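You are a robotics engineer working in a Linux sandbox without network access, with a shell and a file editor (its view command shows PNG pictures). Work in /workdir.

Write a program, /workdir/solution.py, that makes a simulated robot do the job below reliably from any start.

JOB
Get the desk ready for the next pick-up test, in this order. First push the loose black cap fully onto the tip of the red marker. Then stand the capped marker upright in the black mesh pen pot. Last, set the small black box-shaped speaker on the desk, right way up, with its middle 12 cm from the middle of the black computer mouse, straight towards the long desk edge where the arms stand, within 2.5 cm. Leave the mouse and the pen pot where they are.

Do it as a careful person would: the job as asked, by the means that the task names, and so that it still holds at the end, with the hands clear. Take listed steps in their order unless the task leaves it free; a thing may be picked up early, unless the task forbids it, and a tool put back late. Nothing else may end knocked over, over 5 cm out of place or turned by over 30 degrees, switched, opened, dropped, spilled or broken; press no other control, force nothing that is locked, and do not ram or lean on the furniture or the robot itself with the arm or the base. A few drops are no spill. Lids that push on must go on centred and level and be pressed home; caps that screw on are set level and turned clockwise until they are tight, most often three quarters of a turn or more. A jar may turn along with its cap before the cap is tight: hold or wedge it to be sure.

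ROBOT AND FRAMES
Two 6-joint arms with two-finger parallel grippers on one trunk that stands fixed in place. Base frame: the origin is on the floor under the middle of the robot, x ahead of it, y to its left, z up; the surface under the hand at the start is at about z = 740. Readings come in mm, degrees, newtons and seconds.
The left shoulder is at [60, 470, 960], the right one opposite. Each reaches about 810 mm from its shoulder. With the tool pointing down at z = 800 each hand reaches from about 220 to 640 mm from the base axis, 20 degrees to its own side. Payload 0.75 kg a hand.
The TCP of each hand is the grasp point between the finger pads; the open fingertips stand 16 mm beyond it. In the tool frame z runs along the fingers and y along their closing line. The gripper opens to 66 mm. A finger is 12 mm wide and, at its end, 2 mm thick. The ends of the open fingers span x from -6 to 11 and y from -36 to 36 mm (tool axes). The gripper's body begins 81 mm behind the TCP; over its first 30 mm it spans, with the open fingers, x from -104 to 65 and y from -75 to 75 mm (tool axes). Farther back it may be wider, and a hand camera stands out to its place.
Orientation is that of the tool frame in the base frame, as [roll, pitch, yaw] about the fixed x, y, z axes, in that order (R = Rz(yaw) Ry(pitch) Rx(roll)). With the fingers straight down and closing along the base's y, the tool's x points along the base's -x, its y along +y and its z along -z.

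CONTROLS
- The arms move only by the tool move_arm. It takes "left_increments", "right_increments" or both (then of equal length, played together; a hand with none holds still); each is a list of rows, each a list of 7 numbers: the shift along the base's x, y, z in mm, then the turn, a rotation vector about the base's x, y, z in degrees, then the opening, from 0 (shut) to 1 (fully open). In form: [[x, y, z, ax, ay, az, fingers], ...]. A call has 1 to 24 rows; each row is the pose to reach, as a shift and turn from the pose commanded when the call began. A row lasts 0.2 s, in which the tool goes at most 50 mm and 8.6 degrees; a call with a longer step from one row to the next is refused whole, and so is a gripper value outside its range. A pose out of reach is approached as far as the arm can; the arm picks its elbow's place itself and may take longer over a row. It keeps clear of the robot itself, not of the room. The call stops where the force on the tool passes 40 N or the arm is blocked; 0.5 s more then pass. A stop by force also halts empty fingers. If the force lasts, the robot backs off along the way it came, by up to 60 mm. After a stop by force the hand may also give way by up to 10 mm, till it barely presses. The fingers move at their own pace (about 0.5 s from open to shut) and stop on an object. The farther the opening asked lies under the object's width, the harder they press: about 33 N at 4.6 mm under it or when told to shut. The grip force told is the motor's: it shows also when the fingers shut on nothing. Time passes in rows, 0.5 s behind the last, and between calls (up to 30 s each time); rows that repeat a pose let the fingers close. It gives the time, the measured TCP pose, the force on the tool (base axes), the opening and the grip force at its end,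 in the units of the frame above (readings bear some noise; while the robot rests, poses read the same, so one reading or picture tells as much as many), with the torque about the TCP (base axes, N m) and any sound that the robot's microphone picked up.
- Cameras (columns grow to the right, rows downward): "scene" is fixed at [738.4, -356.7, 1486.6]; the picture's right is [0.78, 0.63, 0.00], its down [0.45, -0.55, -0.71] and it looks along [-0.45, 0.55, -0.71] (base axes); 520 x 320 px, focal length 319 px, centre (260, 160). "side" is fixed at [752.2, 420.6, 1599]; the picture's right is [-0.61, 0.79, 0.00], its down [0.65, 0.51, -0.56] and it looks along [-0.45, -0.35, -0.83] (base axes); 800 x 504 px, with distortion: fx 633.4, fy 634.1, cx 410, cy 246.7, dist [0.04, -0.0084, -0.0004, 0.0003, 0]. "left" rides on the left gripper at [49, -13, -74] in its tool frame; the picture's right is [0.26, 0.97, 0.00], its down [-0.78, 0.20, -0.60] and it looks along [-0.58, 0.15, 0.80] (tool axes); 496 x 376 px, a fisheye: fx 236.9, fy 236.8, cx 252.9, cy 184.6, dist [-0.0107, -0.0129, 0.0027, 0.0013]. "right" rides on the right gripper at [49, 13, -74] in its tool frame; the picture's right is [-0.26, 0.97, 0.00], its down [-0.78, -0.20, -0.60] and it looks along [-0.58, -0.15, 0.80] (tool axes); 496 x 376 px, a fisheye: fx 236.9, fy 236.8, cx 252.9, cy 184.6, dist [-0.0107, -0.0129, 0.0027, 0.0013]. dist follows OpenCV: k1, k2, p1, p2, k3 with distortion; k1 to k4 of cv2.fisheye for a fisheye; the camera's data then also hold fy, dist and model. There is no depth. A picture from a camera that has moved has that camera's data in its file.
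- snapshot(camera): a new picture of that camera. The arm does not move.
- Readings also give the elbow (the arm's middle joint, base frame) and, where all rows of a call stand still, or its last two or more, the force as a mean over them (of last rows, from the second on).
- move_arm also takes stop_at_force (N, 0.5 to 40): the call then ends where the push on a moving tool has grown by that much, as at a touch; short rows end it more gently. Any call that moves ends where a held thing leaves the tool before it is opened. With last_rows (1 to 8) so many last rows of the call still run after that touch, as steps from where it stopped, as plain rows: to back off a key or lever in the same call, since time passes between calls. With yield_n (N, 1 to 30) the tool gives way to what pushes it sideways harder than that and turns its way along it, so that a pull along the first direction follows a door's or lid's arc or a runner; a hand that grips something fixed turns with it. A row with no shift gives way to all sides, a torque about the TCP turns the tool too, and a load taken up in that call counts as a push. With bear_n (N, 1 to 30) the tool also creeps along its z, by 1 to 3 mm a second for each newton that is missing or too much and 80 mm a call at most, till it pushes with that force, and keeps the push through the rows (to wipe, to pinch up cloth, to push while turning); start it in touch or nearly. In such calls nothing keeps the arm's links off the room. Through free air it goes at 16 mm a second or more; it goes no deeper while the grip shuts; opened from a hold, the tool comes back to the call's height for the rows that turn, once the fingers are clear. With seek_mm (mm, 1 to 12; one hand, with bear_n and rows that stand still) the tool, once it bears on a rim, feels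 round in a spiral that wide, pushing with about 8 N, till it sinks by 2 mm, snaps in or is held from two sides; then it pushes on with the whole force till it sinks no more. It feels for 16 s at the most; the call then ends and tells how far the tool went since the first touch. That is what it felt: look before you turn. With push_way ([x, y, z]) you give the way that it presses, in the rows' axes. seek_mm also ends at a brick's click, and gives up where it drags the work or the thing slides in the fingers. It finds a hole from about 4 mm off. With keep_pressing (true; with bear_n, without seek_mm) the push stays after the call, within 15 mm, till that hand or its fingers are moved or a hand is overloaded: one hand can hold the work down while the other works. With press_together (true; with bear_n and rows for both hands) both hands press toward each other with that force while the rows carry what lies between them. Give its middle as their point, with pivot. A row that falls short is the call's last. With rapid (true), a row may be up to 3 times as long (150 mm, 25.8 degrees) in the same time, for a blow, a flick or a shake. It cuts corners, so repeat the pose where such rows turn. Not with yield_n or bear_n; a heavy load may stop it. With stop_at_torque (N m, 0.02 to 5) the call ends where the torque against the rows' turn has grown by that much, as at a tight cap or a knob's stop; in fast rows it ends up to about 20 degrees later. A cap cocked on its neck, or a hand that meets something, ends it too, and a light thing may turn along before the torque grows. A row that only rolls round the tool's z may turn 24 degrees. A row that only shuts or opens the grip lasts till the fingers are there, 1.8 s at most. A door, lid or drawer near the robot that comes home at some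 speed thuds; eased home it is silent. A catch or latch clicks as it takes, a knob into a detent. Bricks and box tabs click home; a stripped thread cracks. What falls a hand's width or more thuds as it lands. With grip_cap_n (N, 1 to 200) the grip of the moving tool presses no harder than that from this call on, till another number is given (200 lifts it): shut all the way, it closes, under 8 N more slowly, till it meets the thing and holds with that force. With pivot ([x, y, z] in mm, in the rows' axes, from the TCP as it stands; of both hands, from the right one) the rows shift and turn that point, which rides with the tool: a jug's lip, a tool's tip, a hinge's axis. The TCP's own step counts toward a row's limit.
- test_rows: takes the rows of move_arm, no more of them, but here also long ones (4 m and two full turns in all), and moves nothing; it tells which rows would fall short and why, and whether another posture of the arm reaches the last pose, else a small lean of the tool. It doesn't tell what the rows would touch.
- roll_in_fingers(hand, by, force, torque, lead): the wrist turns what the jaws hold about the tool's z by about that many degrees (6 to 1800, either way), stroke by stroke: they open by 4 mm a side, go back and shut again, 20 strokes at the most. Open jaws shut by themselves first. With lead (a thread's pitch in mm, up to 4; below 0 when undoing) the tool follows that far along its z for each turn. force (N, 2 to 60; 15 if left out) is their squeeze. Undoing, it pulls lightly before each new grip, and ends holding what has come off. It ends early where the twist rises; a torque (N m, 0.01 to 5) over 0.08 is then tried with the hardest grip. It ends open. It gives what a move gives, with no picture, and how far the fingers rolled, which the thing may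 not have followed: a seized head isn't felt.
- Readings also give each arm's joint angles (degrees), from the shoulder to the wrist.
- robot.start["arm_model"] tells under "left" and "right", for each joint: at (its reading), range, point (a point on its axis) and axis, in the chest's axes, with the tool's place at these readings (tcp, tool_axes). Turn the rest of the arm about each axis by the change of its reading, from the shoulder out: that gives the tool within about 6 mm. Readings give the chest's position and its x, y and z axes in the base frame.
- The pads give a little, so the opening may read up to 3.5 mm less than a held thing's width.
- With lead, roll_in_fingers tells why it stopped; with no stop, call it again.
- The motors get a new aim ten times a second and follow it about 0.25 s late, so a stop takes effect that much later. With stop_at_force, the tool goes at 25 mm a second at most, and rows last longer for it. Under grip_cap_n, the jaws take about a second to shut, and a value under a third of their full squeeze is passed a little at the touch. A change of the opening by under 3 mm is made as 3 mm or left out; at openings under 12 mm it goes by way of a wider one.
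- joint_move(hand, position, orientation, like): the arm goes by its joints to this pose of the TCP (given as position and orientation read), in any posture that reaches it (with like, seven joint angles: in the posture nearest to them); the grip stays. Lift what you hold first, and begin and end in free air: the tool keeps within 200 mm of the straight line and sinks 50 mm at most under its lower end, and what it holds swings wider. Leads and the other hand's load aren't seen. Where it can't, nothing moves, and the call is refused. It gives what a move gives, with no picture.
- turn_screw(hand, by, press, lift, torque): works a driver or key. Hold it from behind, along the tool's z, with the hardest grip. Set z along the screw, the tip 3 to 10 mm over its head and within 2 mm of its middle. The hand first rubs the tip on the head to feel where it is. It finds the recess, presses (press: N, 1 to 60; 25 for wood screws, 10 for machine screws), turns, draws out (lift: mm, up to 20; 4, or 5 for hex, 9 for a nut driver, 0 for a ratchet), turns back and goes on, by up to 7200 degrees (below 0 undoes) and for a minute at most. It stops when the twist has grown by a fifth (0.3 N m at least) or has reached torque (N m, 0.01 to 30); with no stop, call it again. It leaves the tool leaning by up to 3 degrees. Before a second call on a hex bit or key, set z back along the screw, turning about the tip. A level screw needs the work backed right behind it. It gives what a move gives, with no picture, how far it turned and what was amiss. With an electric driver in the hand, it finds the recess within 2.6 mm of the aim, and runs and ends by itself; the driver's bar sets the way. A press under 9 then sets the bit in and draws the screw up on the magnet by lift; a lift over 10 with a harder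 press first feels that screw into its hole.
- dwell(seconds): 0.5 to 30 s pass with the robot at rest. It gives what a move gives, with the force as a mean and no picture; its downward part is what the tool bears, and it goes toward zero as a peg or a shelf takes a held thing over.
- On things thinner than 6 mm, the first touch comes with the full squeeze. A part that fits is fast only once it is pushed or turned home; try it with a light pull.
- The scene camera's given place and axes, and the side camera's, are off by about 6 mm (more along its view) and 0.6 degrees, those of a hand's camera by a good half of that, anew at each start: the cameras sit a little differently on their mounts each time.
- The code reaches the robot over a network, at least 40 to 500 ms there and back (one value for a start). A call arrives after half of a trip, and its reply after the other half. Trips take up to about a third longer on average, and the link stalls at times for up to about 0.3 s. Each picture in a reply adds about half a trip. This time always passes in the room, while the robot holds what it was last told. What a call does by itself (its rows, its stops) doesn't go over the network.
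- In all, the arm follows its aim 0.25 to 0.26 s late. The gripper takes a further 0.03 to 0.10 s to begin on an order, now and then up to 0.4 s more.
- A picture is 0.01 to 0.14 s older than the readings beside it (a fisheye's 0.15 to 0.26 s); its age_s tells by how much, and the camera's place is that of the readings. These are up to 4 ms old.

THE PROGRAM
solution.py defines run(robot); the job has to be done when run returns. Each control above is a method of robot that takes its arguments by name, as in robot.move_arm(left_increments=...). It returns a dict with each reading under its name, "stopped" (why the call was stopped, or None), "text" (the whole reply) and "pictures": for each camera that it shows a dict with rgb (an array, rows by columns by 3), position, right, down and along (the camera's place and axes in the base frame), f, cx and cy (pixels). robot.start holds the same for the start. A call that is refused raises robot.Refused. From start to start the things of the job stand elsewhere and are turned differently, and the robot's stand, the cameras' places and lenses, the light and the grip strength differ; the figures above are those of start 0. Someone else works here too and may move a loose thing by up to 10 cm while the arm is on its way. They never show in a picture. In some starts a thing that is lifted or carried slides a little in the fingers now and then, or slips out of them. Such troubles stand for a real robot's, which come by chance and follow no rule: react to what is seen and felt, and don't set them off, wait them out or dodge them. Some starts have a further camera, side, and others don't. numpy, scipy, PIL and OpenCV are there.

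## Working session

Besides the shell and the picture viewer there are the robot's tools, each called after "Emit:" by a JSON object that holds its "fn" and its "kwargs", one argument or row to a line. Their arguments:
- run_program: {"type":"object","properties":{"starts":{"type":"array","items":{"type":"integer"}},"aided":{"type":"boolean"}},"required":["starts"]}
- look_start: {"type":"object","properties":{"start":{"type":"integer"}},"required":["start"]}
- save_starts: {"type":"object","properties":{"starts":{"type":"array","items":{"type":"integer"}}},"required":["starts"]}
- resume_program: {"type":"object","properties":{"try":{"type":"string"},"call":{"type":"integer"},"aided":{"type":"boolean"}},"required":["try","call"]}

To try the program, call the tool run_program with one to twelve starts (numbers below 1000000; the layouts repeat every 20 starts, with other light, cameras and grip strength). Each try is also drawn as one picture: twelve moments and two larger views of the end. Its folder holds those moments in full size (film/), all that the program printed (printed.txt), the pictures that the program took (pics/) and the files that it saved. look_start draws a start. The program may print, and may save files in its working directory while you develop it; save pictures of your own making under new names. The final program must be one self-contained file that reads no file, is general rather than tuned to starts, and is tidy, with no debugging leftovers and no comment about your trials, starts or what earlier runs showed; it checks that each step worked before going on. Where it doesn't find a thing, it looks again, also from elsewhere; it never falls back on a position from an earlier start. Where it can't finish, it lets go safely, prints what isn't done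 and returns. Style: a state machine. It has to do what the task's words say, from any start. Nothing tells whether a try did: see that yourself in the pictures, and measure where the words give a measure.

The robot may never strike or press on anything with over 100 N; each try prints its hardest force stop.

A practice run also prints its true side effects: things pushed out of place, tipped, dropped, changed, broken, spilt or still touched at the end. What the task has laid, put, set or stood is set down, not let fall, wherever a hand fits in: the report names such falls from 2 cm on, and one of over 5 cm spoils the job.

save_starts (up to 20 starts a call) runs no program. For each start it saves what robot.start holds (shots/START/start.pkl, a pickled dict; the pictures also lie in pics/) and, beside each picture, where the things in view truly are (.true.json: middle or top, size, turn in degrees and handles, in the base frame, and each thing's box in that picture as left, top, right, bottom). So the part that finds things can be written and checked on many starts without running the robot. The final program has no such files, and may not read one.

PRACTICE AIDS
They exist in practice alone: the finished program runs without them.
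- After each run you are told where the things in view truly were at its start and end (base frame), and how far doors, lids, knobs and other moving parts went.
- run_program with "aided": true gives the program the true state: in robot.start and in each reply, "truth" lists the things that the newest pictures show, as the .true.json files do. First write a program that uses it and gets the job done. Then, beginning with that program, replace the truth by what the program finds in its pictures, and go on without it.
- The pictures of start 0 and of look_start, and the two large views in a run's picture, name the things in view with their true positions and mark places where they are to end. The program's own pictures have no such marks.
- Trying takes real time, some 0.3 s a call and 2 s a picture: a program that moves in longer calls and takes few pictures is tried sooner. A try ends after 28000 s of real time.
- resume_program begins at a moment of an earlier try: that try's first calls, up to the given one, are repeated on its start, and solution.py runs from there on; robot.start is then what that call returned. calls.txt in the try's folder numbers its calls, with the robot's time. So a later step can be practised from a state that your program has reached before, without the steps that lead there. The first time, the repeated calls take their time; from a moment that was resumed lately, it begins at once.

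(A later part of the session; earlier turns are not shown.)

```bash
cd /workdir; cat src/h_job.py
```

```text
# ---------------------------------------------------------------- the job

SPEAKER_OFFSET = np.array([-120.0, 0])      # from the mouse, towards the desk's edge at the robot
LOOKOUTS = [(480, 110), (600, 40), (400, 20), (560, 220)]
FARTHEST_MOVE = 140     # of a thing that someone else shifts
MOST_TROUBLES, MOST_PICKS = 14, 24


@dataclass
class Route:
    """How a thing gets into a hand: `arm` takes it, and sets it down for the `takers` if there are any."""
    cost: float
    name: str
    arm: Arm
    grips: Grips
    takers: list = None


class Job:
    """The state machine: each state is a method that gives the next one, or None at the end."""

    def __init__(self, robot):
        self.robot = robot
        self.mishaps = Trouble, robot.Refused, ValueError, cv2.error
        self.body = Body(robot)
        self.arms = self.body.arms
        self.eyes = Eyes(self.body)
        self.random = np.random.default_rng(0)
        self.things, self.picks = {}, []
        self.lost = set()       # the names of things that have been moved, it is not yet known where to
        self.misses = []        # the arms and grips with which a pick has failed
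        self.troubles = Counter()   # by the state in which they came
        self.looked = 0         # the number of moves made when the desk was last seen
        self.join = None        # while the cap is being put on
        self.relay = None       # an arm that is to set its load down, and the arms that are to take it
        self.deliveries = 0     # how often the speaker has been set down before the mouse
        self.capped = self.stood = self.placed = False

    def run(self):
        state = self.begin
        while state:
            try:
                state = state()
            except self.mishaps as trouble:
                print(f'{state.__name__}: {trouble}')
                self.troubles[state.__name__] += 1
                hopeful = sum(self.troubles.values()) < MOST_TROUBLES and len(self.picks) < MOST_PICKS
                state = self.recover if hopeful else self.give_up
        steps = {'capping the marker': self.capped, 'standing the marker in the pot': self.stood,
                 'setting the speaker down before the mouse': self.placed}
        undone = [step for step, done in steps.items() if not done]
        print('Not done: ' + '; '.join(undone) if undone else 'The desk is ready.')

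    # ---- states

    def begin(self):
        pictures = self.robot.start['pictures']
        for arm in self.arms:
            self.eyes.calibrate(arm, pictures[arm.name])
        self.things = self.eyes.survey(self.on_desk(), pictures)
        return self.survey if self.needed() - set(self.things) else self.choose

    def survey(self):
        """Look at the whole desk, from other places too if need be, and judge what is done."""
        found, doubtful = {}, {}
        for lookout in LOOKOUTS:
            for arm in sorted(self.arms, key=lambda a: not a.held):
                self.withdraw(arm, lookout if lookout[1] > 100 or arm.side > 0 else (lookout[0], 250))
            before = {name: thing.xy for name, thing in self.things.items()}
            for name, thing in self.eyes.survey(self.on_desk()).items():
                if thing.score > 0.55 or norm(thing.xy - before.get(name, np.inf)) < FARTHEST_MOVE:
                    found[name] = self.note(thing)
                else:
                    doubtful[name] = best_first([thing, doubtful.get(name, thing)])[0]
            self.looked = self.body.moves
            if self.capped and not self.holder('marker') and 'pot' in found:
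                lying = 'marker' in found and found['marker'].score > 0.7
                self.stood = self.eyes.red_in(found['pot']) and (self.stood or not lying)
            if self.stood:
                self.things.pop('marker', None)
            if self.needed() <= set(found):
                break
        hidden = set(self.things) - self.lost if any(arm.held for arm in self.arms) else set()  # by a waiting hand
        for name in sorted(self.needed() - set(found) - hidden):
            if name not in doubtful:
                raise Trouble(f'the {name} is not in sight')
            self.note(doubtful[name])
        self.placed = self.stood and self.speaker_in_place()
        return self.choose

    def choose(self):
        if self.relay:
            return self.pass_on
        if not self.capped:
            return self.cap_marker if self.holder('marker') and self.holder('cap') else self.fetch_parts
        if not self.stood:
            return self.stand_marker if self.holder('marker') else self.fetch_marker
        if not self.placed:
            if self.holder('speaker'):
                return self.place_speaker
            return self.fetch_speaker if self.things['speaker'].shape is SPEAKER else self.turn_speaker
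        return None

    def fetch_parts(self):
        """Take the next step towards having the marker in one hand and the cap in the other."""
        plans = []
        for holder, capper in (self.arms, self.arms[::-1]):
            if self.holder('marker') in (None, holder) and self.holder('cap') in (None, capper):
                plans.append([self.route(name, [arm], sequel) for name, arm, sequel in (
                    ('marker', holder, lambda arm, held: 0),
                    ('cap', capper, lambda arm, held: self.standing(arm, with_cap_on(held)).cost)) if not arm.held])
        routes = min(plans, key=lambda plan: sum(route.cost for route in plan))
        return self.take(min(routes, key=lambda route: not route.takers))

    def fetch_marker(self):
        return self.take(self.route('marker', self.arms, lambda arm, held: self.standing(arm, held).cost))

    def fetch_speaker(self):
        return self.take(self.route('speaker', self.arms, lambda arm, held: self.delivery(arm, held).cost))

    def turn_speaker(self):
        """Give a speaker that has fallen over a quarter turn towards upright."""
        route = self.route('speaker', self.arms, lambda arm, held: self.relaying(arm, tipped_up(held), self.arms).cost)
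        self.take(route)
        if not route.takers:
            route.arm.held = tipped_up(route.arm.held)
            self.relay = route.arm, self.arms
        return self.choose

    def pass_on(self):
        """Set a thing on bare desk, where it can be taken with a better grip."""
        arm, takers = self.relay
        self.put_aside(arm, takers)
        self.relay = None
        return self.survey

    def cap_marker(self):
        body, holder, capper = self.body, self.holder('marker'), self.holder('cap')
        for arm, patience in ((capper, 3), (holder, 4)):
            self.eyes.check_hold(arm)
            hopeless = self.troubles['cap_marker'] >= patience * self.picks.count(arm.held.shape.name)
            if hopeless or not arm.held.fit_for_capping():
                self.relay = arm, [arm]
                return self.choose
        holding, _, capping, waiting = plan_meeting(holder, capper, self.others(), self.eyes, self.random)
        if not np.isfinite(holding.cost):
            raise Trouble('the hands cannot meet')
        self.travel(capper, waiting.position, waiting.axes)
        self.travel(holder, holding.position, holding.axes)
        self.glance()
        body.settle(holder, holding.position, holding.axes, within=4)
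        self.join = Join(body, self.eyes, holder, capper)
        body.reach(capper, capping.position, capping.axes, within=4)
        self.join.slide_on(self.random)
        self.join.press()
        capper.held = with_cap_on(Held(CAP, *self.join.in_fingers(1, self.join.values)))
        self.capped, self.join = True, None
        body.open(holder, 40)
        body.glide(holder, holder.position - 55 * holder.axes[:, 2], holder.axes)
        self.eyes.check_hold(capper)
        return self.choose

    def stand_marker(self):
        body, arm = self.body, self.holder('marker')
        self.withdraw(body.other(arm))
        pose = self.standing(arm, arm.held)
        if not np.isfinite(pose.cost):
            self.relay = arm, [body.other(arm)]
            return self.choose
        outward, failures = unit(pose.axes[:, 2] * [1, 1, 0]), self.troubles['stand_marker']
        behind = 125 * Z - 120 * outward + 40 * (-1) ** failures * np.cross(Z, outward)
        nod = max(np.degrees(np.arccos(-pose.axes[2, 2])) - 35, 0)     # brings the pot into the hand camera's view
        self.travel(arm, pose.position + behind, pose.axes @ about(Y, nod))
        self.eyes.check_hold(arm)
        pot = self.look_closely(arm, 'pot', 9, needed=failures < 3)
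        pose = self.feasible(self.standing(arm, arm.held, pose.axes), 'pot')
        foot = pose.position + pose.axes @ (arm.held.origin - MARKER_LENGTH * arm.held.axes[:, 0])
        for height in (118, 50):
            body.reach(arm, pose.position + np.append(pot.xy - foot[:2], height), arm.as_read(pose.axes), within=3)
        self.look_closely(arm, 'pot', 6, needed=False)
        pose = self.feasible(self.standing(arm, arm.held, pose.axes), 'pot')
        body.reach(arm, pose.position + 14 * Z, arm.as_read(pose.axes), within=3)
        self.let_go(arm, pose, 40)
        self.stood = True
        return self.survey

    def place_speaker(self):
        arm = self.holder('speaker')
        pose = self.delivery(arm, arm.held)
        if not np.isfinite(pose.cost):
            self.relay = arm, [self.body.other(arm)]
            return self.choose
        self.deliveries += 1
        self.set_down(arm, pose)
        return self.survey

    def recover(self):
        """Get the hands into free air."""
        for arm in self.arms:
            self.rise(arm)
        return self.survey

    def give_up(self):
        """Set down what the hands hold, as low as can be, and take them away."""
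        for arm in self.arms:
            for step in (self.rise, self.put_aside, self.withdraw):
                try:
                    step(arm)
                except self.mishaps as trouble:
                    print(f'give_up: {trouble}')

    # ---- what is where

    def holder(self, name):
        return next((arm for arm in self.arms if arm.held and arm.held.shape.name == name), None)

    def on_desk(self):
        """The shapes that may be on the desk now."""
        parts = [CAPPED] if self.capped else [MARKER, CAP] + [FALLEN_CAP] * bool(self.troubles or 'cap' in self.picks)
        speaker = [SPEAKER] + [ON_SIDE, ON_END] * ('speaker' in self.picks)
        return [shape for shape in [MOUSE, POT] + speaker + parts if not self.holder(shape.name)]

    def needed(self):
        return {shape.name for shape in self.on_desk()} - ({'marker'} if self.stood else set())

    def note(self, thing):
        """Take over a sighting; a thing that is still where it was keeps the way that it faces."""
        known = self.things.get(thing.shape.name)
        if known and known.near(thing, 30, 30):
            thing.heading = known.heading + wrap(thing.heading - known.heading, thing.shape.period or 360)
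        self.things[thing.shape.name] = thing
        self.lost.discard(thing.shape.name)
        return thing

    def speaker_in_place(self):
        speaker, goal = self.things.get('speaker'), self.things['mouse'].xy + SPEAKER_OFFSET
        allowed = min(10 + 2 * self.deliveries, 20)
        return bool(speaker) and speaker.shape is SPEAKER and norm(speaker.xy - goal) < allowed

    def others(self, *names):
        """The things on the desk, but for the named ones; a lost one fills all the room where it may be."""
        things = dict(self.things)
        if self.stood:
            things['pot'] = replace(things['pot'], shape=FULL_POT)
        for name in self.lost:
            things[name] = replace(things[name], shape=things[name].shape.widened(100))
        return [thing for name, thing in things.items() if name not in names]

    def glance(self):
        """Make sure that nobody has moved a thing while the hands were on their way."""
        if self.looked == self.body.moves:
            return
        self.looked = self.body.moves
        found, moved = self.eyes.survey([thing.shape for thing in self.things.values()]), []
        for name, known in list(self.things.items()):
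            distance = norm(found[name].xy - known.xy) if name in found else np.inf
            turned = distance <= 28 and found[name].score > 1 and not known.near(found[name], 30, 60)
            if 28 < distance < FARTHEST_MOVE or (turned and name == 'marker'):
                moved.append(name)
                self.note(found[name])
            elif distance > 28 and name in {'pot', 'mouse'} - self.lost and self.eyes.gone(known):
                moved.append(name)
                self.lost.add(name)
        if moved:
            raise Trouble('moved meanwhile: ' + ', '.join(moved))

    def look_closely(self, arm, name, within, needed=True):
        """See where a thing is from a hand; the others are taken to be as far from where they were seen."""
        self.glance()
        thing = self.eyes.close_look(arm, self.things[name], within)
        if thing is None and needed:
            raise Trouble(f'the {name} is not where it was')
        thing = thing or self.things[name]
        shift = np.append(np.clip(thing.xy - self.things[name].xy, -15, 15), 0)
        self.things = {key: replace(other, base=other.base + shift) for key, other in self.things.items()}
        self.things[name] = thing
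        return thing

    # ---- plans

    @staticmethod
    def feasible(pose, goal):
        if not np.isfinite(pose.cost):
            raise Trouble(f'the hand cannot get at the {goal}')
        return pose

    def standing(self, arm, held, like=None):
        return plan_standing(arm, held, self.things['pot'], self.others('pot', 'marker', 'cap'), like)

    def delivery(self, arm, held):
        return plan_delivery(arm, held, self.things['mouse'].xy + SPEAKER_OFFSET, self.others('speaker'))

    def relaying(self, arm, held, takers):
        return plan_relay(arm, held, takers, self.others(held.shape.name), self.eyes)

    def route(self, name, arms, sequel):
        """The cheapest way to get a thing into one of some hands, counting the cost of what follows."""
        thing, others = self.things[name], self.others(name)
        routes, sequels = [], {}
        for arm in arms:
            for grips in grip_sets(thing.shape):
                pose = plan_grasp(arm, thing, grips, others)
                following = sequel(arm, pose.held)
                sequels[arm] = min(following, sequels.get(arm, np.inf))
                routes.append(Route(pose.cost + following, name, arm, grips))
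        least = min(sequels.values())
        for arm in self.arms:
            cost = plan_grasp(arm, thing, any_grips(thing.shape), others).cost + 6 * bool(arm.held)
            routes.append(Route(cost + least + 7 + 4 * self.picks.count(name), name, arm, any_grips(thing.shape),
                                [taker for taker in arms if sequels[taker] < least + 2]))
        return min(routes, key=lambda route: route.cost + 4 * self.misses.count((route.arm, route.grips)))

    # ---- moves

    def travel(self, arm, position, axes):
        self.glance()
        self.body.travel(arm, position, axes, self.others())

    def take(self, route):
        arm = self.feasible(route, route.name).arm
        if len(self.picks) >= MOST_PICKS:
            raise Trouble('too many attempts')
        self.put_aside(arm)
        self.withdraw(self.body.other(arm))
        self.misses.append((arm, route.grips))
        self.pick(arm, route.name, route.grips)
        self.misses.pop()
        self.relay = route.takers and (arm, route.takers)
        return self.choose

    def pick(self, arm, name, grips):
        """Close in on a thing, looking at it twice on the way, and lift it."""
        body = self.body
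        pose = self.feasible(plan_grasp(arm, self.things[name], grips, self.others(name)), name)
        arm.grip = grips.opening / FULL_OPENING
        self.travel(arm, pose.back(100), arm.as_read(pose.axes))
        for within, distance in zip((9, 6), (55, 22) if name == 'speaker' else (38, 12)):
            thing = self.look_closely(arm, name, within)
            pose = self.feasible(plan_grasp(arm, thing, grips, self.others(name), pose.axes), name)
            body.reach(arm, pose.back(distance), arm.as_read(pose.axes), within=1 + distance / 12)
        axes = arm.as_read(pose.axes)
        if grips.clear > 8:
            body.reach(arm, pose.position, axes, step=8)
        else:
            body.reach(arm, pose.position + (11 if name == 'speaker' else 6) * Z, axes, step=8)
            if name != 'speaker':
                body.open(arm, 19)
            height = body.touch_down(arm, pose.position - grips.clear * Z, axes)
            if height > pose.position[2] + 11:
                raise Trouble(f'a finger has landed on the {name}')
            body.glide(arm, np.append(pose.position[:2], height + grips.clear + 1), axes)
        body.shut(arm)
        self.picks.append(name)
        width = thing.shape.size[int(abs(pose.held.axes[1, 1]) > 0.5)]
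        if not width - (3.7 if name == 'cap' else 5) < arm.opening < width + 2.5:
            body.open(arm, grips.opening)
            raise Trouble(f'the fingers have not closed properly on the {name}')
        arm.held = pose.held
        del self.things[name]
        body.glide(arm, arm.position + 25 * Z, arm.axes, step=12)

    def put_aside(self, arm, takers=None):
        """Set what a hand holds on bare desk."""
        if arm.held:
            self.withdraw(self.body.other(arm))
            pose = self.relaying(arm, arm.held, takers or [arm])
            if not np.isfinite(pose.cost):
                pose = self.relaying(arm, arm.held.as_taken or arm.held, self.arms)
            self.set_down(arm, self.feasible(pose, 'bare desk'))

    def set_down(self, arm, pose):
        """Carry a thing to where it would lie in a pose of the tool, however it sits in the fingers by then."""
        shape = pose.held.shape
        axes, origin = pose.axes @ pose.held.axes, pose.position + pose.axes @ pose.held.origin
        self.travel(arm, pose.position + 30 * Z, arm.as_read(pose.axes))
        self.glance()
        self.eyes.check_hold(arm)
        pose = self.feasible(plan_levelling(arm, axes, origin, self.others()), 'desk')
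        self.body.reach(arm, pose.position + 16 * Z, arm.as_read(pose.axes), within=2, step=12)
        self.let_go(arm, pose, GRIPS[shape].opening)
        rest = axes @ shape.axes.T
        heading = np.degrees(np.arctan2(rest[1, 0], rest[0, 0]))
        self.things[shape.name] = Thing(shape, origin - rest @ shape.origin, heading)

    def let_go(self, arm, pose, opening):
        """Lower a held thing till it is borne, open the fingers and draw the hand back."""
        body, axes = self.body, arm.as_read(pose.axes)
        position = np.append(pose.position[:2], body.touch_down(arm, pose.position, axes))
        body.glide(arm, position, axes, free=False)
        if pose.held.shape.name == 'speaker':
            self.work_loose(arm, position, axes)
        body.open(arm, opening)
        body.glide(arm, arm.position - 55 * arm.axes[:, 2] + 5 * Z, arm.axes, step=15)

    def work_loose(self, arm, position, axes):
        """Part the fingers a little, and rock the speaker on the desk for as long as its frame hangs on one."""
        body, held, across = self.body, arm.held, axes[:, 1]
        foot, along = position + axes @ held.origin, np.cross(across, Z)
        rocks = turn([22 * across, -12 * along, 20 * Z, -22 * across, 12 * along, -20 * Z, 12 * across, -12 * across])
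        positions, tools = foot + apply(rocks, position - foot), rocks @ axes
        body.open(arm, arm.opening + 13)
        joints = arm.solve(positions, tools)
        free = np.isfinite(arm.strain(joints)) & (gap_to_room(arm.spheres(joints), self.others()) > -2)
        for rocked, tool in [*zip(positions[free], tools[free]), (position, axes)] * 3:
            body.reach(arm, position + 16 * Z, axes, within=3, step=8)
            if self.eyes.left_behind(arm, held, arm.position[2] - position[2]):
                return
            for stage in ((position - 3 * Z, axes), (rocked - 10 * Z, tool), (position, axes)):
                body.glide(arm, *stage, step=8, free=False)
        body.shut(arm)
        arm.held, self.relay = held, (arm, self.arms)
        raise Trouble('the speaker does not come off the finger here')

    def rise(self, arm):
        """Lift a hand till it and its load are clear of the other's, of the desk and of the things on it."""
        join, self.join = self.join, None
        if join:
            join.draw_apart()
        centres, radii = arm.spheres()
        for lift in range(0, 150, 10):
            spheres = centres + lift * Z, radii
            if min(gap_to_room(spheres, self.others()), (spheres[0][:, 2] - radii).min() - DESK) > 20:
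                break
        if lift:
            self.body.glide(arm, arm.position + lift * Z, arm.axes, step=15)

    def withdraw(self, arm, lookout=(480, 330)):
        """Take a hand out of the other's way: up to a lookout, or with its load low over bare desk."""
        pose = plan_waiting(arm, lookout[0] - 190, self.others(), self.eyes) if arm.held else Pose()
        position, axes = (pose.position + 25 * Z, pose.axes) if np.isfinite(pose.cost) else arm.lookout(*lookout)
        if norm(position - arm.position) > 30:
            arm.grip = 0 if arm.held else 1
            self.travel(arm, position, axes)


def run(robot):
    Job(robot).run()
```

```bash
cd /workdir; cat src/a_head.py src/f_plan.py
```

```text
"""Cap the red marker, stand it in the pen pot and set the speaker down before the mouse.

Lengths are in mm, angles in degrees and forces in N, in the base frame unless said otherwise.
"""
from collections import Counter
from copy import copy
from dataclasses import dataclass, field, replace

import cv2
import numpy as np
from scipy.ndimage import map_coordinates
from scipy.optimize import least_squares
from scipy.spatial.transform import Rotation

DESK = 740.0
WORK_AREA = np.array([[200.0, -400.0], [800.0, 460.0]])
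X, Y, Z = np.eye(3)


# ---------------------------------------------------------------- geometry

def norm(v):
    return np.linalg.norm(v, axis=-1)


def unit(v):
    v = np.asarray(v, float)
    return v / (norm(v)[..., None] + 1e-12)


def dot(a, b):
    return (a * b).sum(-1)


def turn(vector):
    """Rotation matrices of rotation vectors."""
    vector = np.asarray(vector, float)
    matrices = Rotation.from_rotvec(vector.reshape(-1, 3), degrees=True).as_matrix()
    return matrices.reshape(vector.shape + (3,))


def about(axis, angle):
    return turn(np.asarray(angle, float)[..., None] * axis)


def turn_vector(matrix):
    return Rotation.from_matrix(matrix).as_rotvec(degrees=True)


def apply(matrix, vector):
    return (matrix @ np.asarray(vector, float)[..., None])[..., 0]


def inverse(matrix):
    return np.swapaxes(matrix, -1, -2)


def frame(x, y):
    """Axes with the given x and with y as near to the given one as it can be."""
    x, y = np.broadcast_arrays(unit(x), y)
    y = unit(y - x * dot(x, y)[..., None])
    return np.stack([x, y, np.cross(x, y)], -1)


def grid(*ranges):
    return np.stack(np.meshgrid(*ranges, indexing='ij'), -1).reshape(-1, len(ranges)).astype(float)


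def wrap(angle, period=360):
    return (angle + period / 2) % period - period / 2


# ---------------------------------------------------------------- planning

DOWN = frame(X, -Y)     # the tool's axes with the fingers straight down


@dataclass(frozen=True)
class Grips:
    """The ways to take a thing off the desk."""
    height: float       # of the point between the pads
    clear: float        # height of the fingertips
    opening: float      # of the fingers on their way down
    places: tuple       # of that point, along the thing's heading
    headings: tuple     # of the tool's x, from the thing's heading
    pitches: tuple      # the most welcome one first
    rolls: tuple = (0,)
    twists: tuple = (0,)
    offset: float = 0   # of the point between the pads from their middle line, along the tool's x


ROLLS = (0, -6, 6, -12, 12)
SQUARE = (0, 90, 180, 270)
ALL_ROUND = tuple(range(0, 360, 10))
GRIPS = {MARKER: Grips(6, 0.5, 30, (8,), (0,), (28, 21), ROLLS),
         CAP: Grips(37, 27, 40, (0,), ALL_ROUND, (-35, -28, -42), offset=-2),
         FALLEN_CAP: Grips(6.5, 0.5, 30, (-12,), (0,), (34, 26), ROLLS),
         CAPPED: Grips(6, 0.5, 30, (55,), (180,), (34, 26), ROLLS),
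         SPEAKER: Grips(10, 1.5, 66, (0,), SQUARE, (-10, 5, -24, 20, -35, -43), (0, -7, 7), (0, -15, 15)),
         OVERTURNED: Grips(10, 1.5, 66, (0,), SQUARE, (-48,), (0, -7, 7), (0, -15, 15)),
         ON_SIDE: Grips(17.5, 9.5, 66, (0,), (90,), (42,)),
         ON_END: Grips(23, 15, 66, (0,), (90,), (42,))}


def grip_sets(shape):
    """The grips on a shape, in sets that each hold it in the same way."""
    sets = [GRIPS[shape]]
    if sets[0].headings == SQUARE:
        sets = [replace(sets[0], headings=(0, 180), opening=54), replace(sets[0], headings=(90, 270))]
    return [replace(grips, pitches=(pitch,)) for grips in sets for pitch in grips.pitches]


def any_grips(shape):
    """All ways to take a thing that is only to be put elsewhere."""
    if shape is CAP:
        return GRIPS[CAP]
    if shape.name == 'speaker':
        headings = (90, 270) if shape in (ON_SIDE, ON_END) else SQUARE
        return replace(GRIPS[SPEAKER], height=GRIPS[shape].height, clear=GRIPS[shape].clear, headings=headings)
    places = {MARKER: (0, 22, -22, -46), CAPPED: (0, 26, -26, 52, -52), FALLEN_CAP: (0, 14, -14)}[shape]
    return replace(GRIPS[shape], opening=25, places=places, headings=(0, 180), pitches=(0, 15, -15, 30, -30, -42),
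                   rolls=ROLLS + (-20, 20))


@dataclass
class Pose:
    """A pose of the tool, what it costs, and how the thing sits in the fingers there."""
    cost: float = np.inf
    position: np.ndarray = None
    axes: np.ndarray = None
    held: Held = None

    def back(self, distance):
        return self.position - distance * self.axes[:, 2]


def cheapest(arm, positions, axes, costs, ways, things, opening):
    """The index and the cost of the best of many poses, each with the shifts from which it is approached."""
    joints = arm.solve(positions + ways, axes)
    costs = costs + arm.strain(joints).max(0)
    best = 0, np.inf
    for few in np.array_split(np.argsort(costs), len(costs) // 40 + 1):
        if costs[few[0]] >= best[1]:
            break
        gaps = gap_to_room(arm.spheres(joints[:, few], opening, False), things).min(0)
        totals = costs[few] + crowding(gaps) + (np.maximum(14 - gaps, 0) / 2) ** 2
        best = min(best, (few[np.argmin(totals)], totals.min()), key=lambda pair: pair[1])
    return best


def unlike(axes, like):
    """What it costs to turn away from axes that were chosen before, if any."""
    return 0 if like is None else (norm(turn_vector(axes @ like.T)) / 12) ** 2


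def grasp_poses(thing, grips):
    """Positions, axes and costs of all grips on a thing, and how each holds it."""
    place, heading, pitch, roll, twist = grid(grips.places, grips.headings, grips.pitches, grips.rolls, grips.twists).T
    level = about(Z, heading) @ DOWN @ about(Y, pitch)
    ahead, along = -level[:, 2, 0], -level[:, 2, 2]
    depth = FINGERTIP + (5 * abs(ahead) + grips.clear - grips.height) / along
    pads, points = PAD + grips.offset * X + depth[:, None] * Z, place[:, None] * X + grips.height * Z
    axes = about(Z, thing.heading + heading + twist) @ about(X, roll) @ DOWN @ about(Y, pitch)
    raised = np.radians(abs(roll))[:, None] * (thing.shape.size[1] / 2 + 3) * Z
    positions = thing.base + points @ about(Z, thing.heading).T + raised - apply(axes, pads)
    costs = (roll / 8) ** 2 + (twist / 13) ** 2 + (place / 60) ** 2 + abs(pitch - GRIPS[thing.shape].pitches[0]) / 25
    if thing.shape is SPEAKER:
        costs += np.where(heading % 180, 1, 1.5 * (pitch < -30))    # its long sides catch on slanting fingers
    rest = about(Z, heading * (thing.shape.period == 0)) @ thing.shape.axes     # a round thing faces the hand
    return positions, axes, costs, inverse(level) @ rest, pads + apply(inverse(level), thing.shape.origin - points)


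def plan_grasp(arm, thing, grips, others, like=None):
    """The best grip on a thing."""
    positions, axes, costs, held_axes, held_origins = grasp_poses(thing, grips)
    ways = -np.array([0, 40, 100])[:, None, None] * axes[..., 2]
    best, cost = cheapest(arm, positions, axes, costs + unlike(axes, like), ways, others, grips.opening)
    return Pose(cost, positions[best], axes[best], Held(thing.shape, held_axes[best], held_origins[best]))


def plan_set_down(arm, held, spots, headings, others, costs=0):
    """The best way to set a held thing down, of the given spots and headings."""
    positions, axes = held.tool_pose(*held.shape.pose(np.insert(spots, 2, DESK, axis=-1), headings))
    ways = np.stack([0 * positions, 0 * positions + 30 * Z, -60 * axes[..., 2]])
    best, cost = cheapest(arm, positions, axes, costs, ways, others, GRIPS[held.shape].opening)
    return Pose(cost, positions[best], axes[best], held)


def plan_levelling(arm, axes, origin, others):
    """The pose that puts a held thing into a pose on the desk, as nearly level as the hand can hold it."""
    held, parts = arm.held, np.linspace(1, 0, 5)
    level_position, level_axes = held.tool_pose(axes, origin)
    tools = turn(parts[:, None] * turn_vector(level_axes @ arm.axes.T)) @ arm.axes
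    positions = level_position + (level_axes - tools) @ PINCH
    best, cost = cheapest(arm, positions, tools, 40 * (1 - parts), np.zeros((1, 1, 3)), others, arm.opening)
    return Pose(cost, positions[best], tools[best], held)


def plan_delivery(arm, held, spot, others):
    return plan_set_down(arm, held, np.tile(spot, (len(ALL_ROUND), 1)), np.array(ALL_ROUND), others)


def bare_spots(shape, aside, others, eyes):
    """Places and headings for a thing, at these distances to the left, and what their lack of room costs."""
    options = grid(np.arange(290, 520, 30), aside, np.arange(0, 360, 20))
    bases, headings = np.insert(options[:, :2], 2, DESK, axis=1), options[:, 2]
    ends = bases + np.array([-0.5, 0, 0.5])[:, None, None] * shape.size[0] * about(Z, headings)[..., 0]
    room = np.min([eyes.room_at(ends) - 15] + [thing.distance(ends) - 0.7 * thing.shape.size[2] for thing in others],
                  axis=(0, 1))
    return bases, headings, 2 * crowding(0.4 * room)


def plan_waiting(arm, ahead, others, eyes):
    """Where a hand may keep its load just over the desk, out of the other hand's way and about so far ahead."""
    bases, headings, costs = bare_spots(arm.held.shape, arm.side * np.arange(230, 360, 30), others, eyes)
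    return plan_set_down(arm, arm.held, bases[:, :2], headings, others, costs + abs(bases[:, 0] - ahead) / 100)


def plan_relay(arm, held, takers, others, eyes):
    """The best way to set a held thing on bare desk, where one of the takers has a good grip on it."""
    shape = held.shape
    bases, headings, costs = bare_spots(shape, np.arange(-210, 211, 30), others, eyes)
    grips = replace(GRIPS[shape], rolls=(0,), twists=(0,), pitches=GRIPS[shape].pitches[:2])
    positions, axes, grip_costs, _, _ = grasp_poses(Thing(shape, np.zeros(3), 0), grips)
    rests = about(Z, headings)[:, None]
    taking = np.min([taker.strain(taker.solve(bases[:, None] + apply(rests, positions), rests @ axes)) + grip_costs
                     for taker in takers], axis=(0, 2))
    costs += norm(bases - arm.position) / 300
    setting = arm.strain(arm.solve(*held.tool_pose(*shape.pose(bases, headings))))
    few = np.argsort(costs + setting + 2 * taking)[:80]
    taking = [min(plan_grasp(taker, Thing(shape, bases[k], headings[k]), grips, others).cost for taker in takers)
              for k in few]
    return plan_set_down(arm, held, bases[few, :2], headings[few], others, costs[few] + 2 * np.array(taking))


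def plan_standing(arm, held, pot, others, like=None):
    """The best way to stand the capped marker in the pot, leaning a little towards the wall near its foot."""
    heading, lean = grid(ALL_ROUND, [-7, 7]).T
    axes = about(Z, heading) @ about(Y, lean) @ frame(Z, Y)
    feet = pot.base + 13 * unit(axes[..., 0] * [1, 1, 0]) + 4 * Z
    positions, tools = held.tool_pose(axes, feet + MARKER_LENGTH * axes[..., 0])
    ways = np.array([0, 60, 115])[:, None, None] * Z
    towards_hand = dot(axes[..., :2, 0], tools[..., :2, 2]) < 0
    best, cost = cheapest(arm, positions, tools, 0.5 * towards_hand + unlike(tools, like), ways, others, 40)
    return Pose(cost, positions[best], tools[best], held)


def with_cap_on(cap):
    """How the capped marker sits in the fingers that hold its cap."""
    return Held(CAPPED, cap.axes * [-1, -1, 1], cap.origin - CAP_DEPTH * cap.axes[:, 0])


def tipped_up(held):
    """How a speaker that is not upright sits in the same fingers, after a quarter turn towards upright."""
    x, y, z = held.axes.T
    if held.shape is OVERTURNED:
        shape, side = (ON_END, x) if abs(x[2]) > abs(y[2]) else (ON_SIDE, y)
        axes = frame(np.cross(side, z) * np.sign(side[2]), z)
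    else:
        along = x if held.shape is ON_SIDE else z
        shape, axes = SPEAKER, frame(along, np.cross(along, y))
    return Held(shape, axes, held.origin + (held.shape.size[2] * z - shape.size[2] * axes[:, 2]) / 2)


def plan_meeting(holder, capper, things, eyes, random):
    """The meeting poses in which the hands are at ease, and both cameras see the parts against bare desk."""
    arms = holder, capper, capper, capper
    middle = np.array([370, 0, DESK + 190, 0, 20, 180, 0])
    widths = np.array([70, 90, 50, 90, 25, 110, 12])
    options, costs = np.empty((0, 8)), np.empty(0)
    for count, narrowing in ((9000, 0), (1500, 0.2), (800, 0.08)):
        if narrowing:
            trials = options[np.argsort(costs)[random.integers(0, 10, count)]]
            trials[:, :7] += narrowing * widths * random.normal(size=(count, 7))
        else:
            trials = np.c_[middle + widths * random.normal(size=(count, 7)), random.choice([-1, 1], count)]
        poses = meeting_poses(holder, capper, trials)
        joints = [arm.solve(*pose) for arm, pose in zip(arms, poses)]
        cost = ((trials[:, 6] / 14) ** 2 + abs(trials[:, 2] - DESK) / 100 + (np.minimum(trials[:, 4], 0) / 8) ** 2
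                + sum(Arm.strain(q) + np.maximum(Arm.STRETCHED + 8 - q[:, 2], 0) / 2 for q in joints[:3])
                + 0.1 * Arm.strain(joints[3]))
        few = np.argsort(cost)[:160]
        spheres = [arm.spheres(q[few]) for arm, q in zip(arms, joints)]
        gaps = [np.minimum(gap_to_room(each, things), each[0][..., 2].min(-1) - DESK) for each in spheres]
        cost = (cost[few] + crowding(gap_between(*[(c[:, r > 7.5], r[r > 7.5]) for c, r in spheres[:2]]))
                + crowding(gaps[0] / 2) + crowding(np.min([gaps[1], gaps[2], gaps[3] + 10], axis=0) / 2))
        for position, axes in poses[:2]:
            eye = position[few] + apply(axes[few], HAND_CAMERA)
            ray = unit(trials[few, :3] - eye)
            behind = eye + ray * ((DESK + np.c_[[0, 40, 80]] - eye[:, 2]) / np.minimum(ray[:, 2], -0.01))[..., None]
            room = np.min([eyes.room_at(behind[0]), *[thing.distance(behind).min(0) for thing in things]], axis=0)
            cost += 7 * np.clip(1 - room / 80, 0, 1) ** 2
        options, costs = np.vstack([options, trials[few]]), np.append(costs, cost)
    return [Pose(costs.min(), *pose) for pose in meeting_poses(holder, capper, options[np.argmin(costs)])]


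def meeting_poses(holder, capper, values):
    """Tool poses of the marker's hand, and of the cap's hand with the cap home, just before the tip and well off it.

    The values are the tip's place; the marker's bearing, slope and roll; and the roll between the hands,
    as its excess over a quarter turn and its sense.
    """
    bearing, slope, roll, excess, sense = np.moveaxis(values[..., 3:], -1, 0)
    marker = about(Z, bearing) @ about(Y, -slope) @ about(X, roll)
    cap = marker @ about(X, sense * (90 + excess)) * [-1, -1, 1]
    return [holder.held.tool_pose(marker, values[..., :3])] + [
        capper.held.tool_pose(cap, values[..., :3] + gap * marker[..., 0]) for gap in (-CAP_DEPTH, FIRST_GAP, 80)]
```

```bash
cd /workdir; cat runs/049_start113/printed.txt | head -30; sed -n 1,60p runs/049_start113/trace.txt | cut -c1-200; cat v/trace.py
```

```text
fetch_parts: the fingers have not closed properly on the marker
The desk is ready.
270 calls, picks ['marker', 'marker', 'cap', 'speaker'] pecks 1
[0 0s]    seen mou [668. -52.] h2 s1.42 e[ 3. -4.] | pot [455. 178.] h0 s0.99 e[ 3. -2.] | spe [677. 127.] h152 s1.61 e[ 3. -3.] | mar [466.  47.] h-0 s1.16 e[ 3. -3.] | cap [552.  26.] h0 s1.20 e[ 2.
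[0 0s] == take marker right 4.2 (28,) []
[5 11s]    seen mou 1.41 e5 | pot 0.68 e3 | spe 1.58 e5 | mar 1.16 e4 | cap 1.16 e6
[11 26s]    seen mou 0.94 e4 | pot 1.12 e3 | spe 1.59 e4 | mar 1.89 e4 | cap 0.85 e4
[11 26s]    close mar [473.  47.] h2 s0.97 e[10. -3.] z-1 skew [ 0.3 -2.2 -0.3]
[16 38s]    seen mou 0.93 e4 | pot 0.83 e3 | spe 1.59 e4 | mar 1.62 e4 | cap 0.86 e5
[16 38s]    close mar [467.  50.] h2 s0.99 e[ 4. -0.] z-5 skew [ 0.7 -0.4 -0.6]
[26 60s]    touch 5.0 [-5.7, -6.4, 12.8]
[28 63s]    shut right 0.0 24.0
!! fetch_parts: the fingers have not closed properly on the marker
[29 64s] == recover
[30 66s] == survey
[34 66s]    seen mou 0.93 e5 | pot 0.62 e4 | spe 1.56 e5 | mar 1.52 e4 | cap 0.88 e5
[39 76s]    seen mou 1.28 e4 | spe 1.62 e4 | mar 1.89 e3 | cap 0.86 e5 | pot 0.73 e3
[45 93s]    seen mou 1.94 e4 | pot 1.11 e2 | spe 1.98 e3 | mar 1.55 e3 | cap 1.50 e4
[45 93s] == take marker right 5.7 (28,) []
[50 107s]    seen mou 1.40 e4 | pot 0.67 e2 | spe 1.94 e3 | mar 1.18 e4 | cap 1.24 e5
[56 123s]    seen mou 0.95 e4 | pot 1.13 e3 | spe 1.56 e4 | mar 1.91 e3 | cap 0.86 e4
[56 123s]    close mar [471.  73.] h10 s0.97 e[ 9. -2.] z-0 skew [ 1.3 -2.4 -0.7]
[62 136s]    seen mou 0.93 e4 | pot 0.86 e3 | spe 1.57 e4 | mar 1.59 e4 | cap 0.88 e5
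[62 136s]    close mar [466.  75.] h10 s0.99 e[ 4. -0.] z-5 skew [ 1.6 -1.  -1. ]
[69 153s]    touch 4.4 [-4.7, -7.4, 9.8]
[71 156s]    shut right 10.7 33.2
[72 160s] == take cap left 1.0 (-35,) []
[76 160s]    seen mou 0.94 e2 | spe 1.56 e1 | cap 0.88 e2 | pot 0.55 e0
[82 176s]    seen mou 0.94 e4 | pot 0.65 e2 | spe 1.59 e3 | cap 0.88 e4
[87 188s]    seen mou 1.42 e3 | spe 1.57 e3 | cap 1.57 e3 | pot 0.32 e4
[87 188s]    close cap [553.  31.] h0 s0.93 e[3. 1.] z-3 skew [-2.2  0.1 -0.1]
[92 196s]    seen mou 1.25 e3 | spe 1.70 e4 | cap 1.57 e3 | pot 0.36 e5
[92 196s]    close cap [552.  32.] h0 s0.95 e[2. 2.] z-3 skew [-2.   1.2 -0.2]
[99 214s]    shut left 11.5 32.6
[100 217s] == cap_marker
[101 217s]    in_fingers [(0.65, array([-0.2,  0.2, -1.9,  1.4, -0.1])), (0.64, array([ 0.3,  0. , -4.1, -0.8, -0.1]))]
[102 217s]    in_fingers [(0.68, array([-1.1,  0.1, -0.3,  2.3,  0.1])), (0.68, array([-1.1,  0.1, -0.3,  2.4,  0.2]))]
[106 217s]    seen mou 0.95 e1 | spe 1.25 e1 | pot 0.36 e2
[112 233s]    seen mou 0.94 e4 | pot 0.56 e1 | spe 1.23 e3
[118 249s]    seen mou 0.94 e4 | pot 0.58 e1 | spe 1.24 e3
[125 259s]    look 0.66 0.71 0.52 0.49 off [ 23.8   7.8 -15.5] t6.3 true d 23 dp [-8.1  7.5 -1.1] sk [ 1.2 -1.3 -4.3 -0.9  1.2  1.1]
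[129 262s]    look 0.66 0.71 0.61 0.28 off [17.9 -0.4  0.2] t1.3 true d 16 dp [-8.2  6.8 -0.4] sk [ 1.3 -0.8 -4.4  0.   1.8  1.6]
[133 265s]    look 0.66 0.72 0.62 0.43 off [10.7 -1.1 -1.2] t0.3 true d 9 dp [-8.3  6.7 -0.4] sk [ 1.3 -0.9 -4.4  0.   2.   1.7]
[137 268s]    look 0.61 0.72 0.68 0.49 off [ 2.1 -1.  -0.4] t0.9 true d 1 dp [-8.2  6.2 -0.6] sk [ 1.   0.  -4.8  0.3  1.1  2. ]
[141 271s]    look 0.55 0.71 0.87 0.56 off [-8.2  0.6  1.1] t0.7 true d -9 dp [-8.4  6.  -0.4] sk [ 1.1  0.1 -4.9  0.3  1.   2.2]
[142 275s]    stroke -19 [-20.4   0.4   0. ] [4.3, -2.0, 1.1]
[143 276s]    stroke -27 [-29.6  -0.   -1. ] [8.6, -8.7, 0.7]
[144 278s]    squeeze 5 [-36.7   0.2  -0. ] [8.0, 20.0]
[145 280s]    heard snap
[145 280s]    squeeze 12 [-37.6  -0.   -0.4] [13.0, 26.0]
[146 281s]    squeeze 8 [-37.7   0.   -0.5] [8.0, 12.0]
[147 283s]    squeeze 0 [-37.8  -0.1  -0.6] [3.0, 6.0]
[150 284s]    look 0.22 0.65 0.89 0.69 off [-37.7  -0.2  -0.4] t0.5 true d -38 dp [-8.   6.2 -0.1] sk [ 1.1  0.1 -5.1  0.3  0.9  2.3]
[153 287s]    in_fingers [(0.94, array([-1.1,  0.4, -2. ,  0.8,  0.4])), (0.94, array([-2.2,  0.8, -4.3,  1.9,  0.6]))]
[153 287s] == stand_marker
[157 287s]    seen mou 0.94 e2 | pot 0.67 e0 | spe 1.27 e2
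[163 302s]    seen mou 0.94 e2 | pot 0.66 e0 | spe 1.27 e2
[165 314s]    in_fingers [(0.94, array([-1.5,  0.3, -1.8,  0.3,  0.2])), (0.94, array([-2.4,  0.8, -4.5,  1.8,  0.5]))]
[169 314s]    seen mou 1.52 e4 | pot 1.07 e2 | spe 1.69 e3
[169 314s]    close pot [458. 190.] h0 s0.58 e[ 6. 10.] z-2 skew [ 1.8 -2.4  0.5]
[177 328s]    seen mou 1.48 e4 | pot 1.16 e3 | spe 1.79 e4
[177 328s]    close pot [453. 186.] h0 s0.60 e[1. 6.] z-0 skew [ 3.4 -1.   0.7]
[184 344s]    touch -2.3 [5.4, -1.5, 7.4]


# ================= dev harness
import pickle, time, traceback
np.set_printoptions(precision=1, suppress=True, linewidth=200)
TN={'marker':'red marker','cap':'red marker cap','mouse':'computer mouse','speaker':'small speaker','pot':'pen pot'}
def pack(r):
    r=dict(r)
    if r.get('pictures'): r['pictures']={k:{**p,'rgb':None} for k,p in r['pictures'].items()}
    r.pop('text',0)
    return r
class Proxy:
    def __init__(s,r): s.r=r; s.start=r.start; s.Refused=r.Refused; s.log=[('start',{},pack(r.start))]; s.T={}; s.last=r.start; s.note(r.start)
    def note(s,r):
        for t in r.get('truth') or []: s.T[t['name']]=t
    def call(s,n,k):
        r=getattr(s.r,n)(**k); s.log.append((n,k,pack(r))); s.note(r)
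        if n!='snapshot':
            s.last=r
            if r.get('heard'): say('   heard',r['heard'])
            if r.get('stopped'): say('   STOPPED',r['stopped'])
        return r
    def move_arm(s,**k): return s.call('move_arm',k)
    def snapshot(s,**k): return s.call('snapshot',k)
P=None
LINES=[]
def say(*a):
    line=f'[{len(P.log)-1} {P.last["t"]:.0f}s] '+' '.join(map(str,a)); LINES.append(line)
    if VERBOSE and not QUIET: _print(line)
_print=print; VERBOSE=False
def print(*a,**k):
    if P: LINES.append('!! '+' '.join(map(str,a)))
    _print(*a,**k)
def vs(th):
    t=P.T.get(TN[th.shape.name]); s=f'{th.shape.name[:3]} {th.base[:2].round()} h{th.heading:.0f} s{th.score:.2f}'
    return s+(f' e{(th.xy-t["centre"][:2]).round()}' if t else '')
def hook(cls,name,after=None,before=None):
    f=getattr(cls,name)
    def g(self,*a,**k):
        if before: before(self,*a,**k)
        r=f(self,*a,**k)
        if after: after(self,r,*a,**k)
        return r
    g.__name__=name; setattr(cls,name,g)
def rel():
    m,c=P.T.get('red marker'),P.T.get('red marker cap')
    return f'true d {norm(np.array(m["centre"])-c["centre"])-88:.0f}' if m and c else ''
for n in 'survey turn_speaker pass_on cap_marker stand_marker place_speaker recover give_up'.split(): hook(Job,n,before=lambda s,n=n:say('==',n))
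hook(Job,'take',before=lambda s,r:say('== take',r.name,r.arm.name,f'{r.cost:.1f}',r.grips.pitches,[t.name for t in r.takers or []]))
def vs2(th):
    t=P.T.get(TN[th.shape.name]); return f'{th.shape.name[:3]} {th.score:.2f} e{norm(th.xy-t["centre"][:2]):.0f}' if t else vs(th)
hook(Eyes,'survey',lambda s,r,*a:say('   seen',' | '.join((vs if len(P.log)<2 else vs2)(t) for t in r.values())))
hook(Eyes,'close_look',lambda s,r,*a,**k:say('   close',vs(r)+f' z{r.base[2]-DESK:.0f} skew {r.skew}' if r else None))
hook(Eyes,'in_fingers',lambda s,r,a,h,g:say('   in_fingers',[(round(float(x),2),v) for x,v in r]))
def sname(s): return [k for k,v in globals().items() if v is s and k.isupper()][0]
def _facing(s,r,t):
    T=P.T.get(TN[t.shape.name],{})
    if r.shape is not SPEAKER or T.get('tilt'): say('   facing',sname(r.shape),round(r.heading),'true',T.get('yaw'),T.get('tilt'))
hook(Eyes,'facing',_facing)
hook(Eyes,'red_in',lambda s,r,*a:say('   red_in',r))
hook(Body,'touch_down',lambda s,r,a,p,x:say(f'   touch {r-p[2]:.1f}',P.last[a.name+'_wrist_force']))
hook(Body,'shut',lambda s,r,a,*f:say('   shut',a.name,a.opening,P.last[a.name+'_grip_force']))
hook(Join,'look',lambda s,r,*a,**k:say('   look',' '.join(f'{x:.2f}' for x in r),'off',s.offset(),f't{norm(s.tilt()):.1f}',rel(),'dp',s.values[10:13],'sk',s.values[13:]))
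hook(Join,'squeeze',lambda s,r,j,f:say('   squeeze',f,np.array(s.offset()),[round(float(norm(np.array(P.last[a.name+'_wrist_force']))),0) for a in s.hands]))
hook(Join,'stroke',lambda s,r,g,*a:say('   stroke',g[-1],s.offset(),P.last[s.hands[1].name+'_wrist_force']))
import glob
class End(BaseException): pass
class Replay:
    replay=1
    class Refused(Exception): pass
    def __init__(s,name,upto=10**9):
        d=glob.glob(f'/workdir/runs/{name}*')[0]; s.files={c:sorted(glob.glob(f'{d}/pics/*_{c}.png'),key=lambda f:int(f.split('/')[-1].split('_')[0])) for c in('left','right','scene','side')}
        s.log=pickle.load(open(d+'/log.pkl','rb')); s.start=s.unpack(s.log[0][2]); s.i=0; s.upto=upto; s.rgb={}
    def unpack(s,r):
        r=dict(r)
        if r.get('pictures'): r['pictures']={k:{**p,'rgb':cv2.imread(s.files[k].pop(0))[...,::-1].copy()} for k,p in r['pictures'].items()}
        return r
    def next(s,n):
        s.i+=1
        if s.i>=len(s.log) or s.i>s.upto: raise End
        if s.log[s.i][0]!=n: print('DIVERGED at',s.i); raise End
        r=s.unpack(s.log[s.i][2])
        for k,p in (r.get('pictures') or {}).items(): s.rgb[k]=p['rgb']
        return r
    def move_arm(s,**k): return s.next('move_arm')
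    def snapshot(s,**k): return s.next('snapshot')
class Resumed:
    def __init__(s,robot,name,n): s.robot=robot; s.old=Replay(name); s.n=n; s.start=s.old.start; s.Refused=robot.Refused
    def call(s,n,k):
        global QUIET
        QUIET=s.old.i<s.n-1
        return s.old.next(n) if s.old.i<s.n else getattr(s.robot,n)(**k)
    def move_arm(s,**k): return s.call('move_arm',k)
    def snapshot(s,**k): return s.call('snapshot',k)
RESUME=None; QUIET=False
def run(robot):
    global P,JOB
    if RESUME:
        key=lambda r:np.r_[r['left_position'],r['right_position']]
        robot=Resumed(robot,*(RESUME if isinstance(RESUME,tuple) else min(RESUME,key=lambda e:norm(key(Replay(e[0]).log[e[1]][2])-key(robot.start)))))
    P=Proxy(robot)
    try:
        JOB=Job(P); JOB.run(); print(len(P.log),'calls, picks',JOB.picks,'pecks',sum('stroke -19' in l for l in LINES))
    except Exception: print(traceback.format_exc()[-420:] if "done" not in traceback.format_exc()[-9:] else "done")
    finally:
        if type(robot).__name__!='Replay': pickle.dump(P.log,open('log.pkl','wb')); open('trace.txt','w').write('\n'.join(LINES)+'\n')
```

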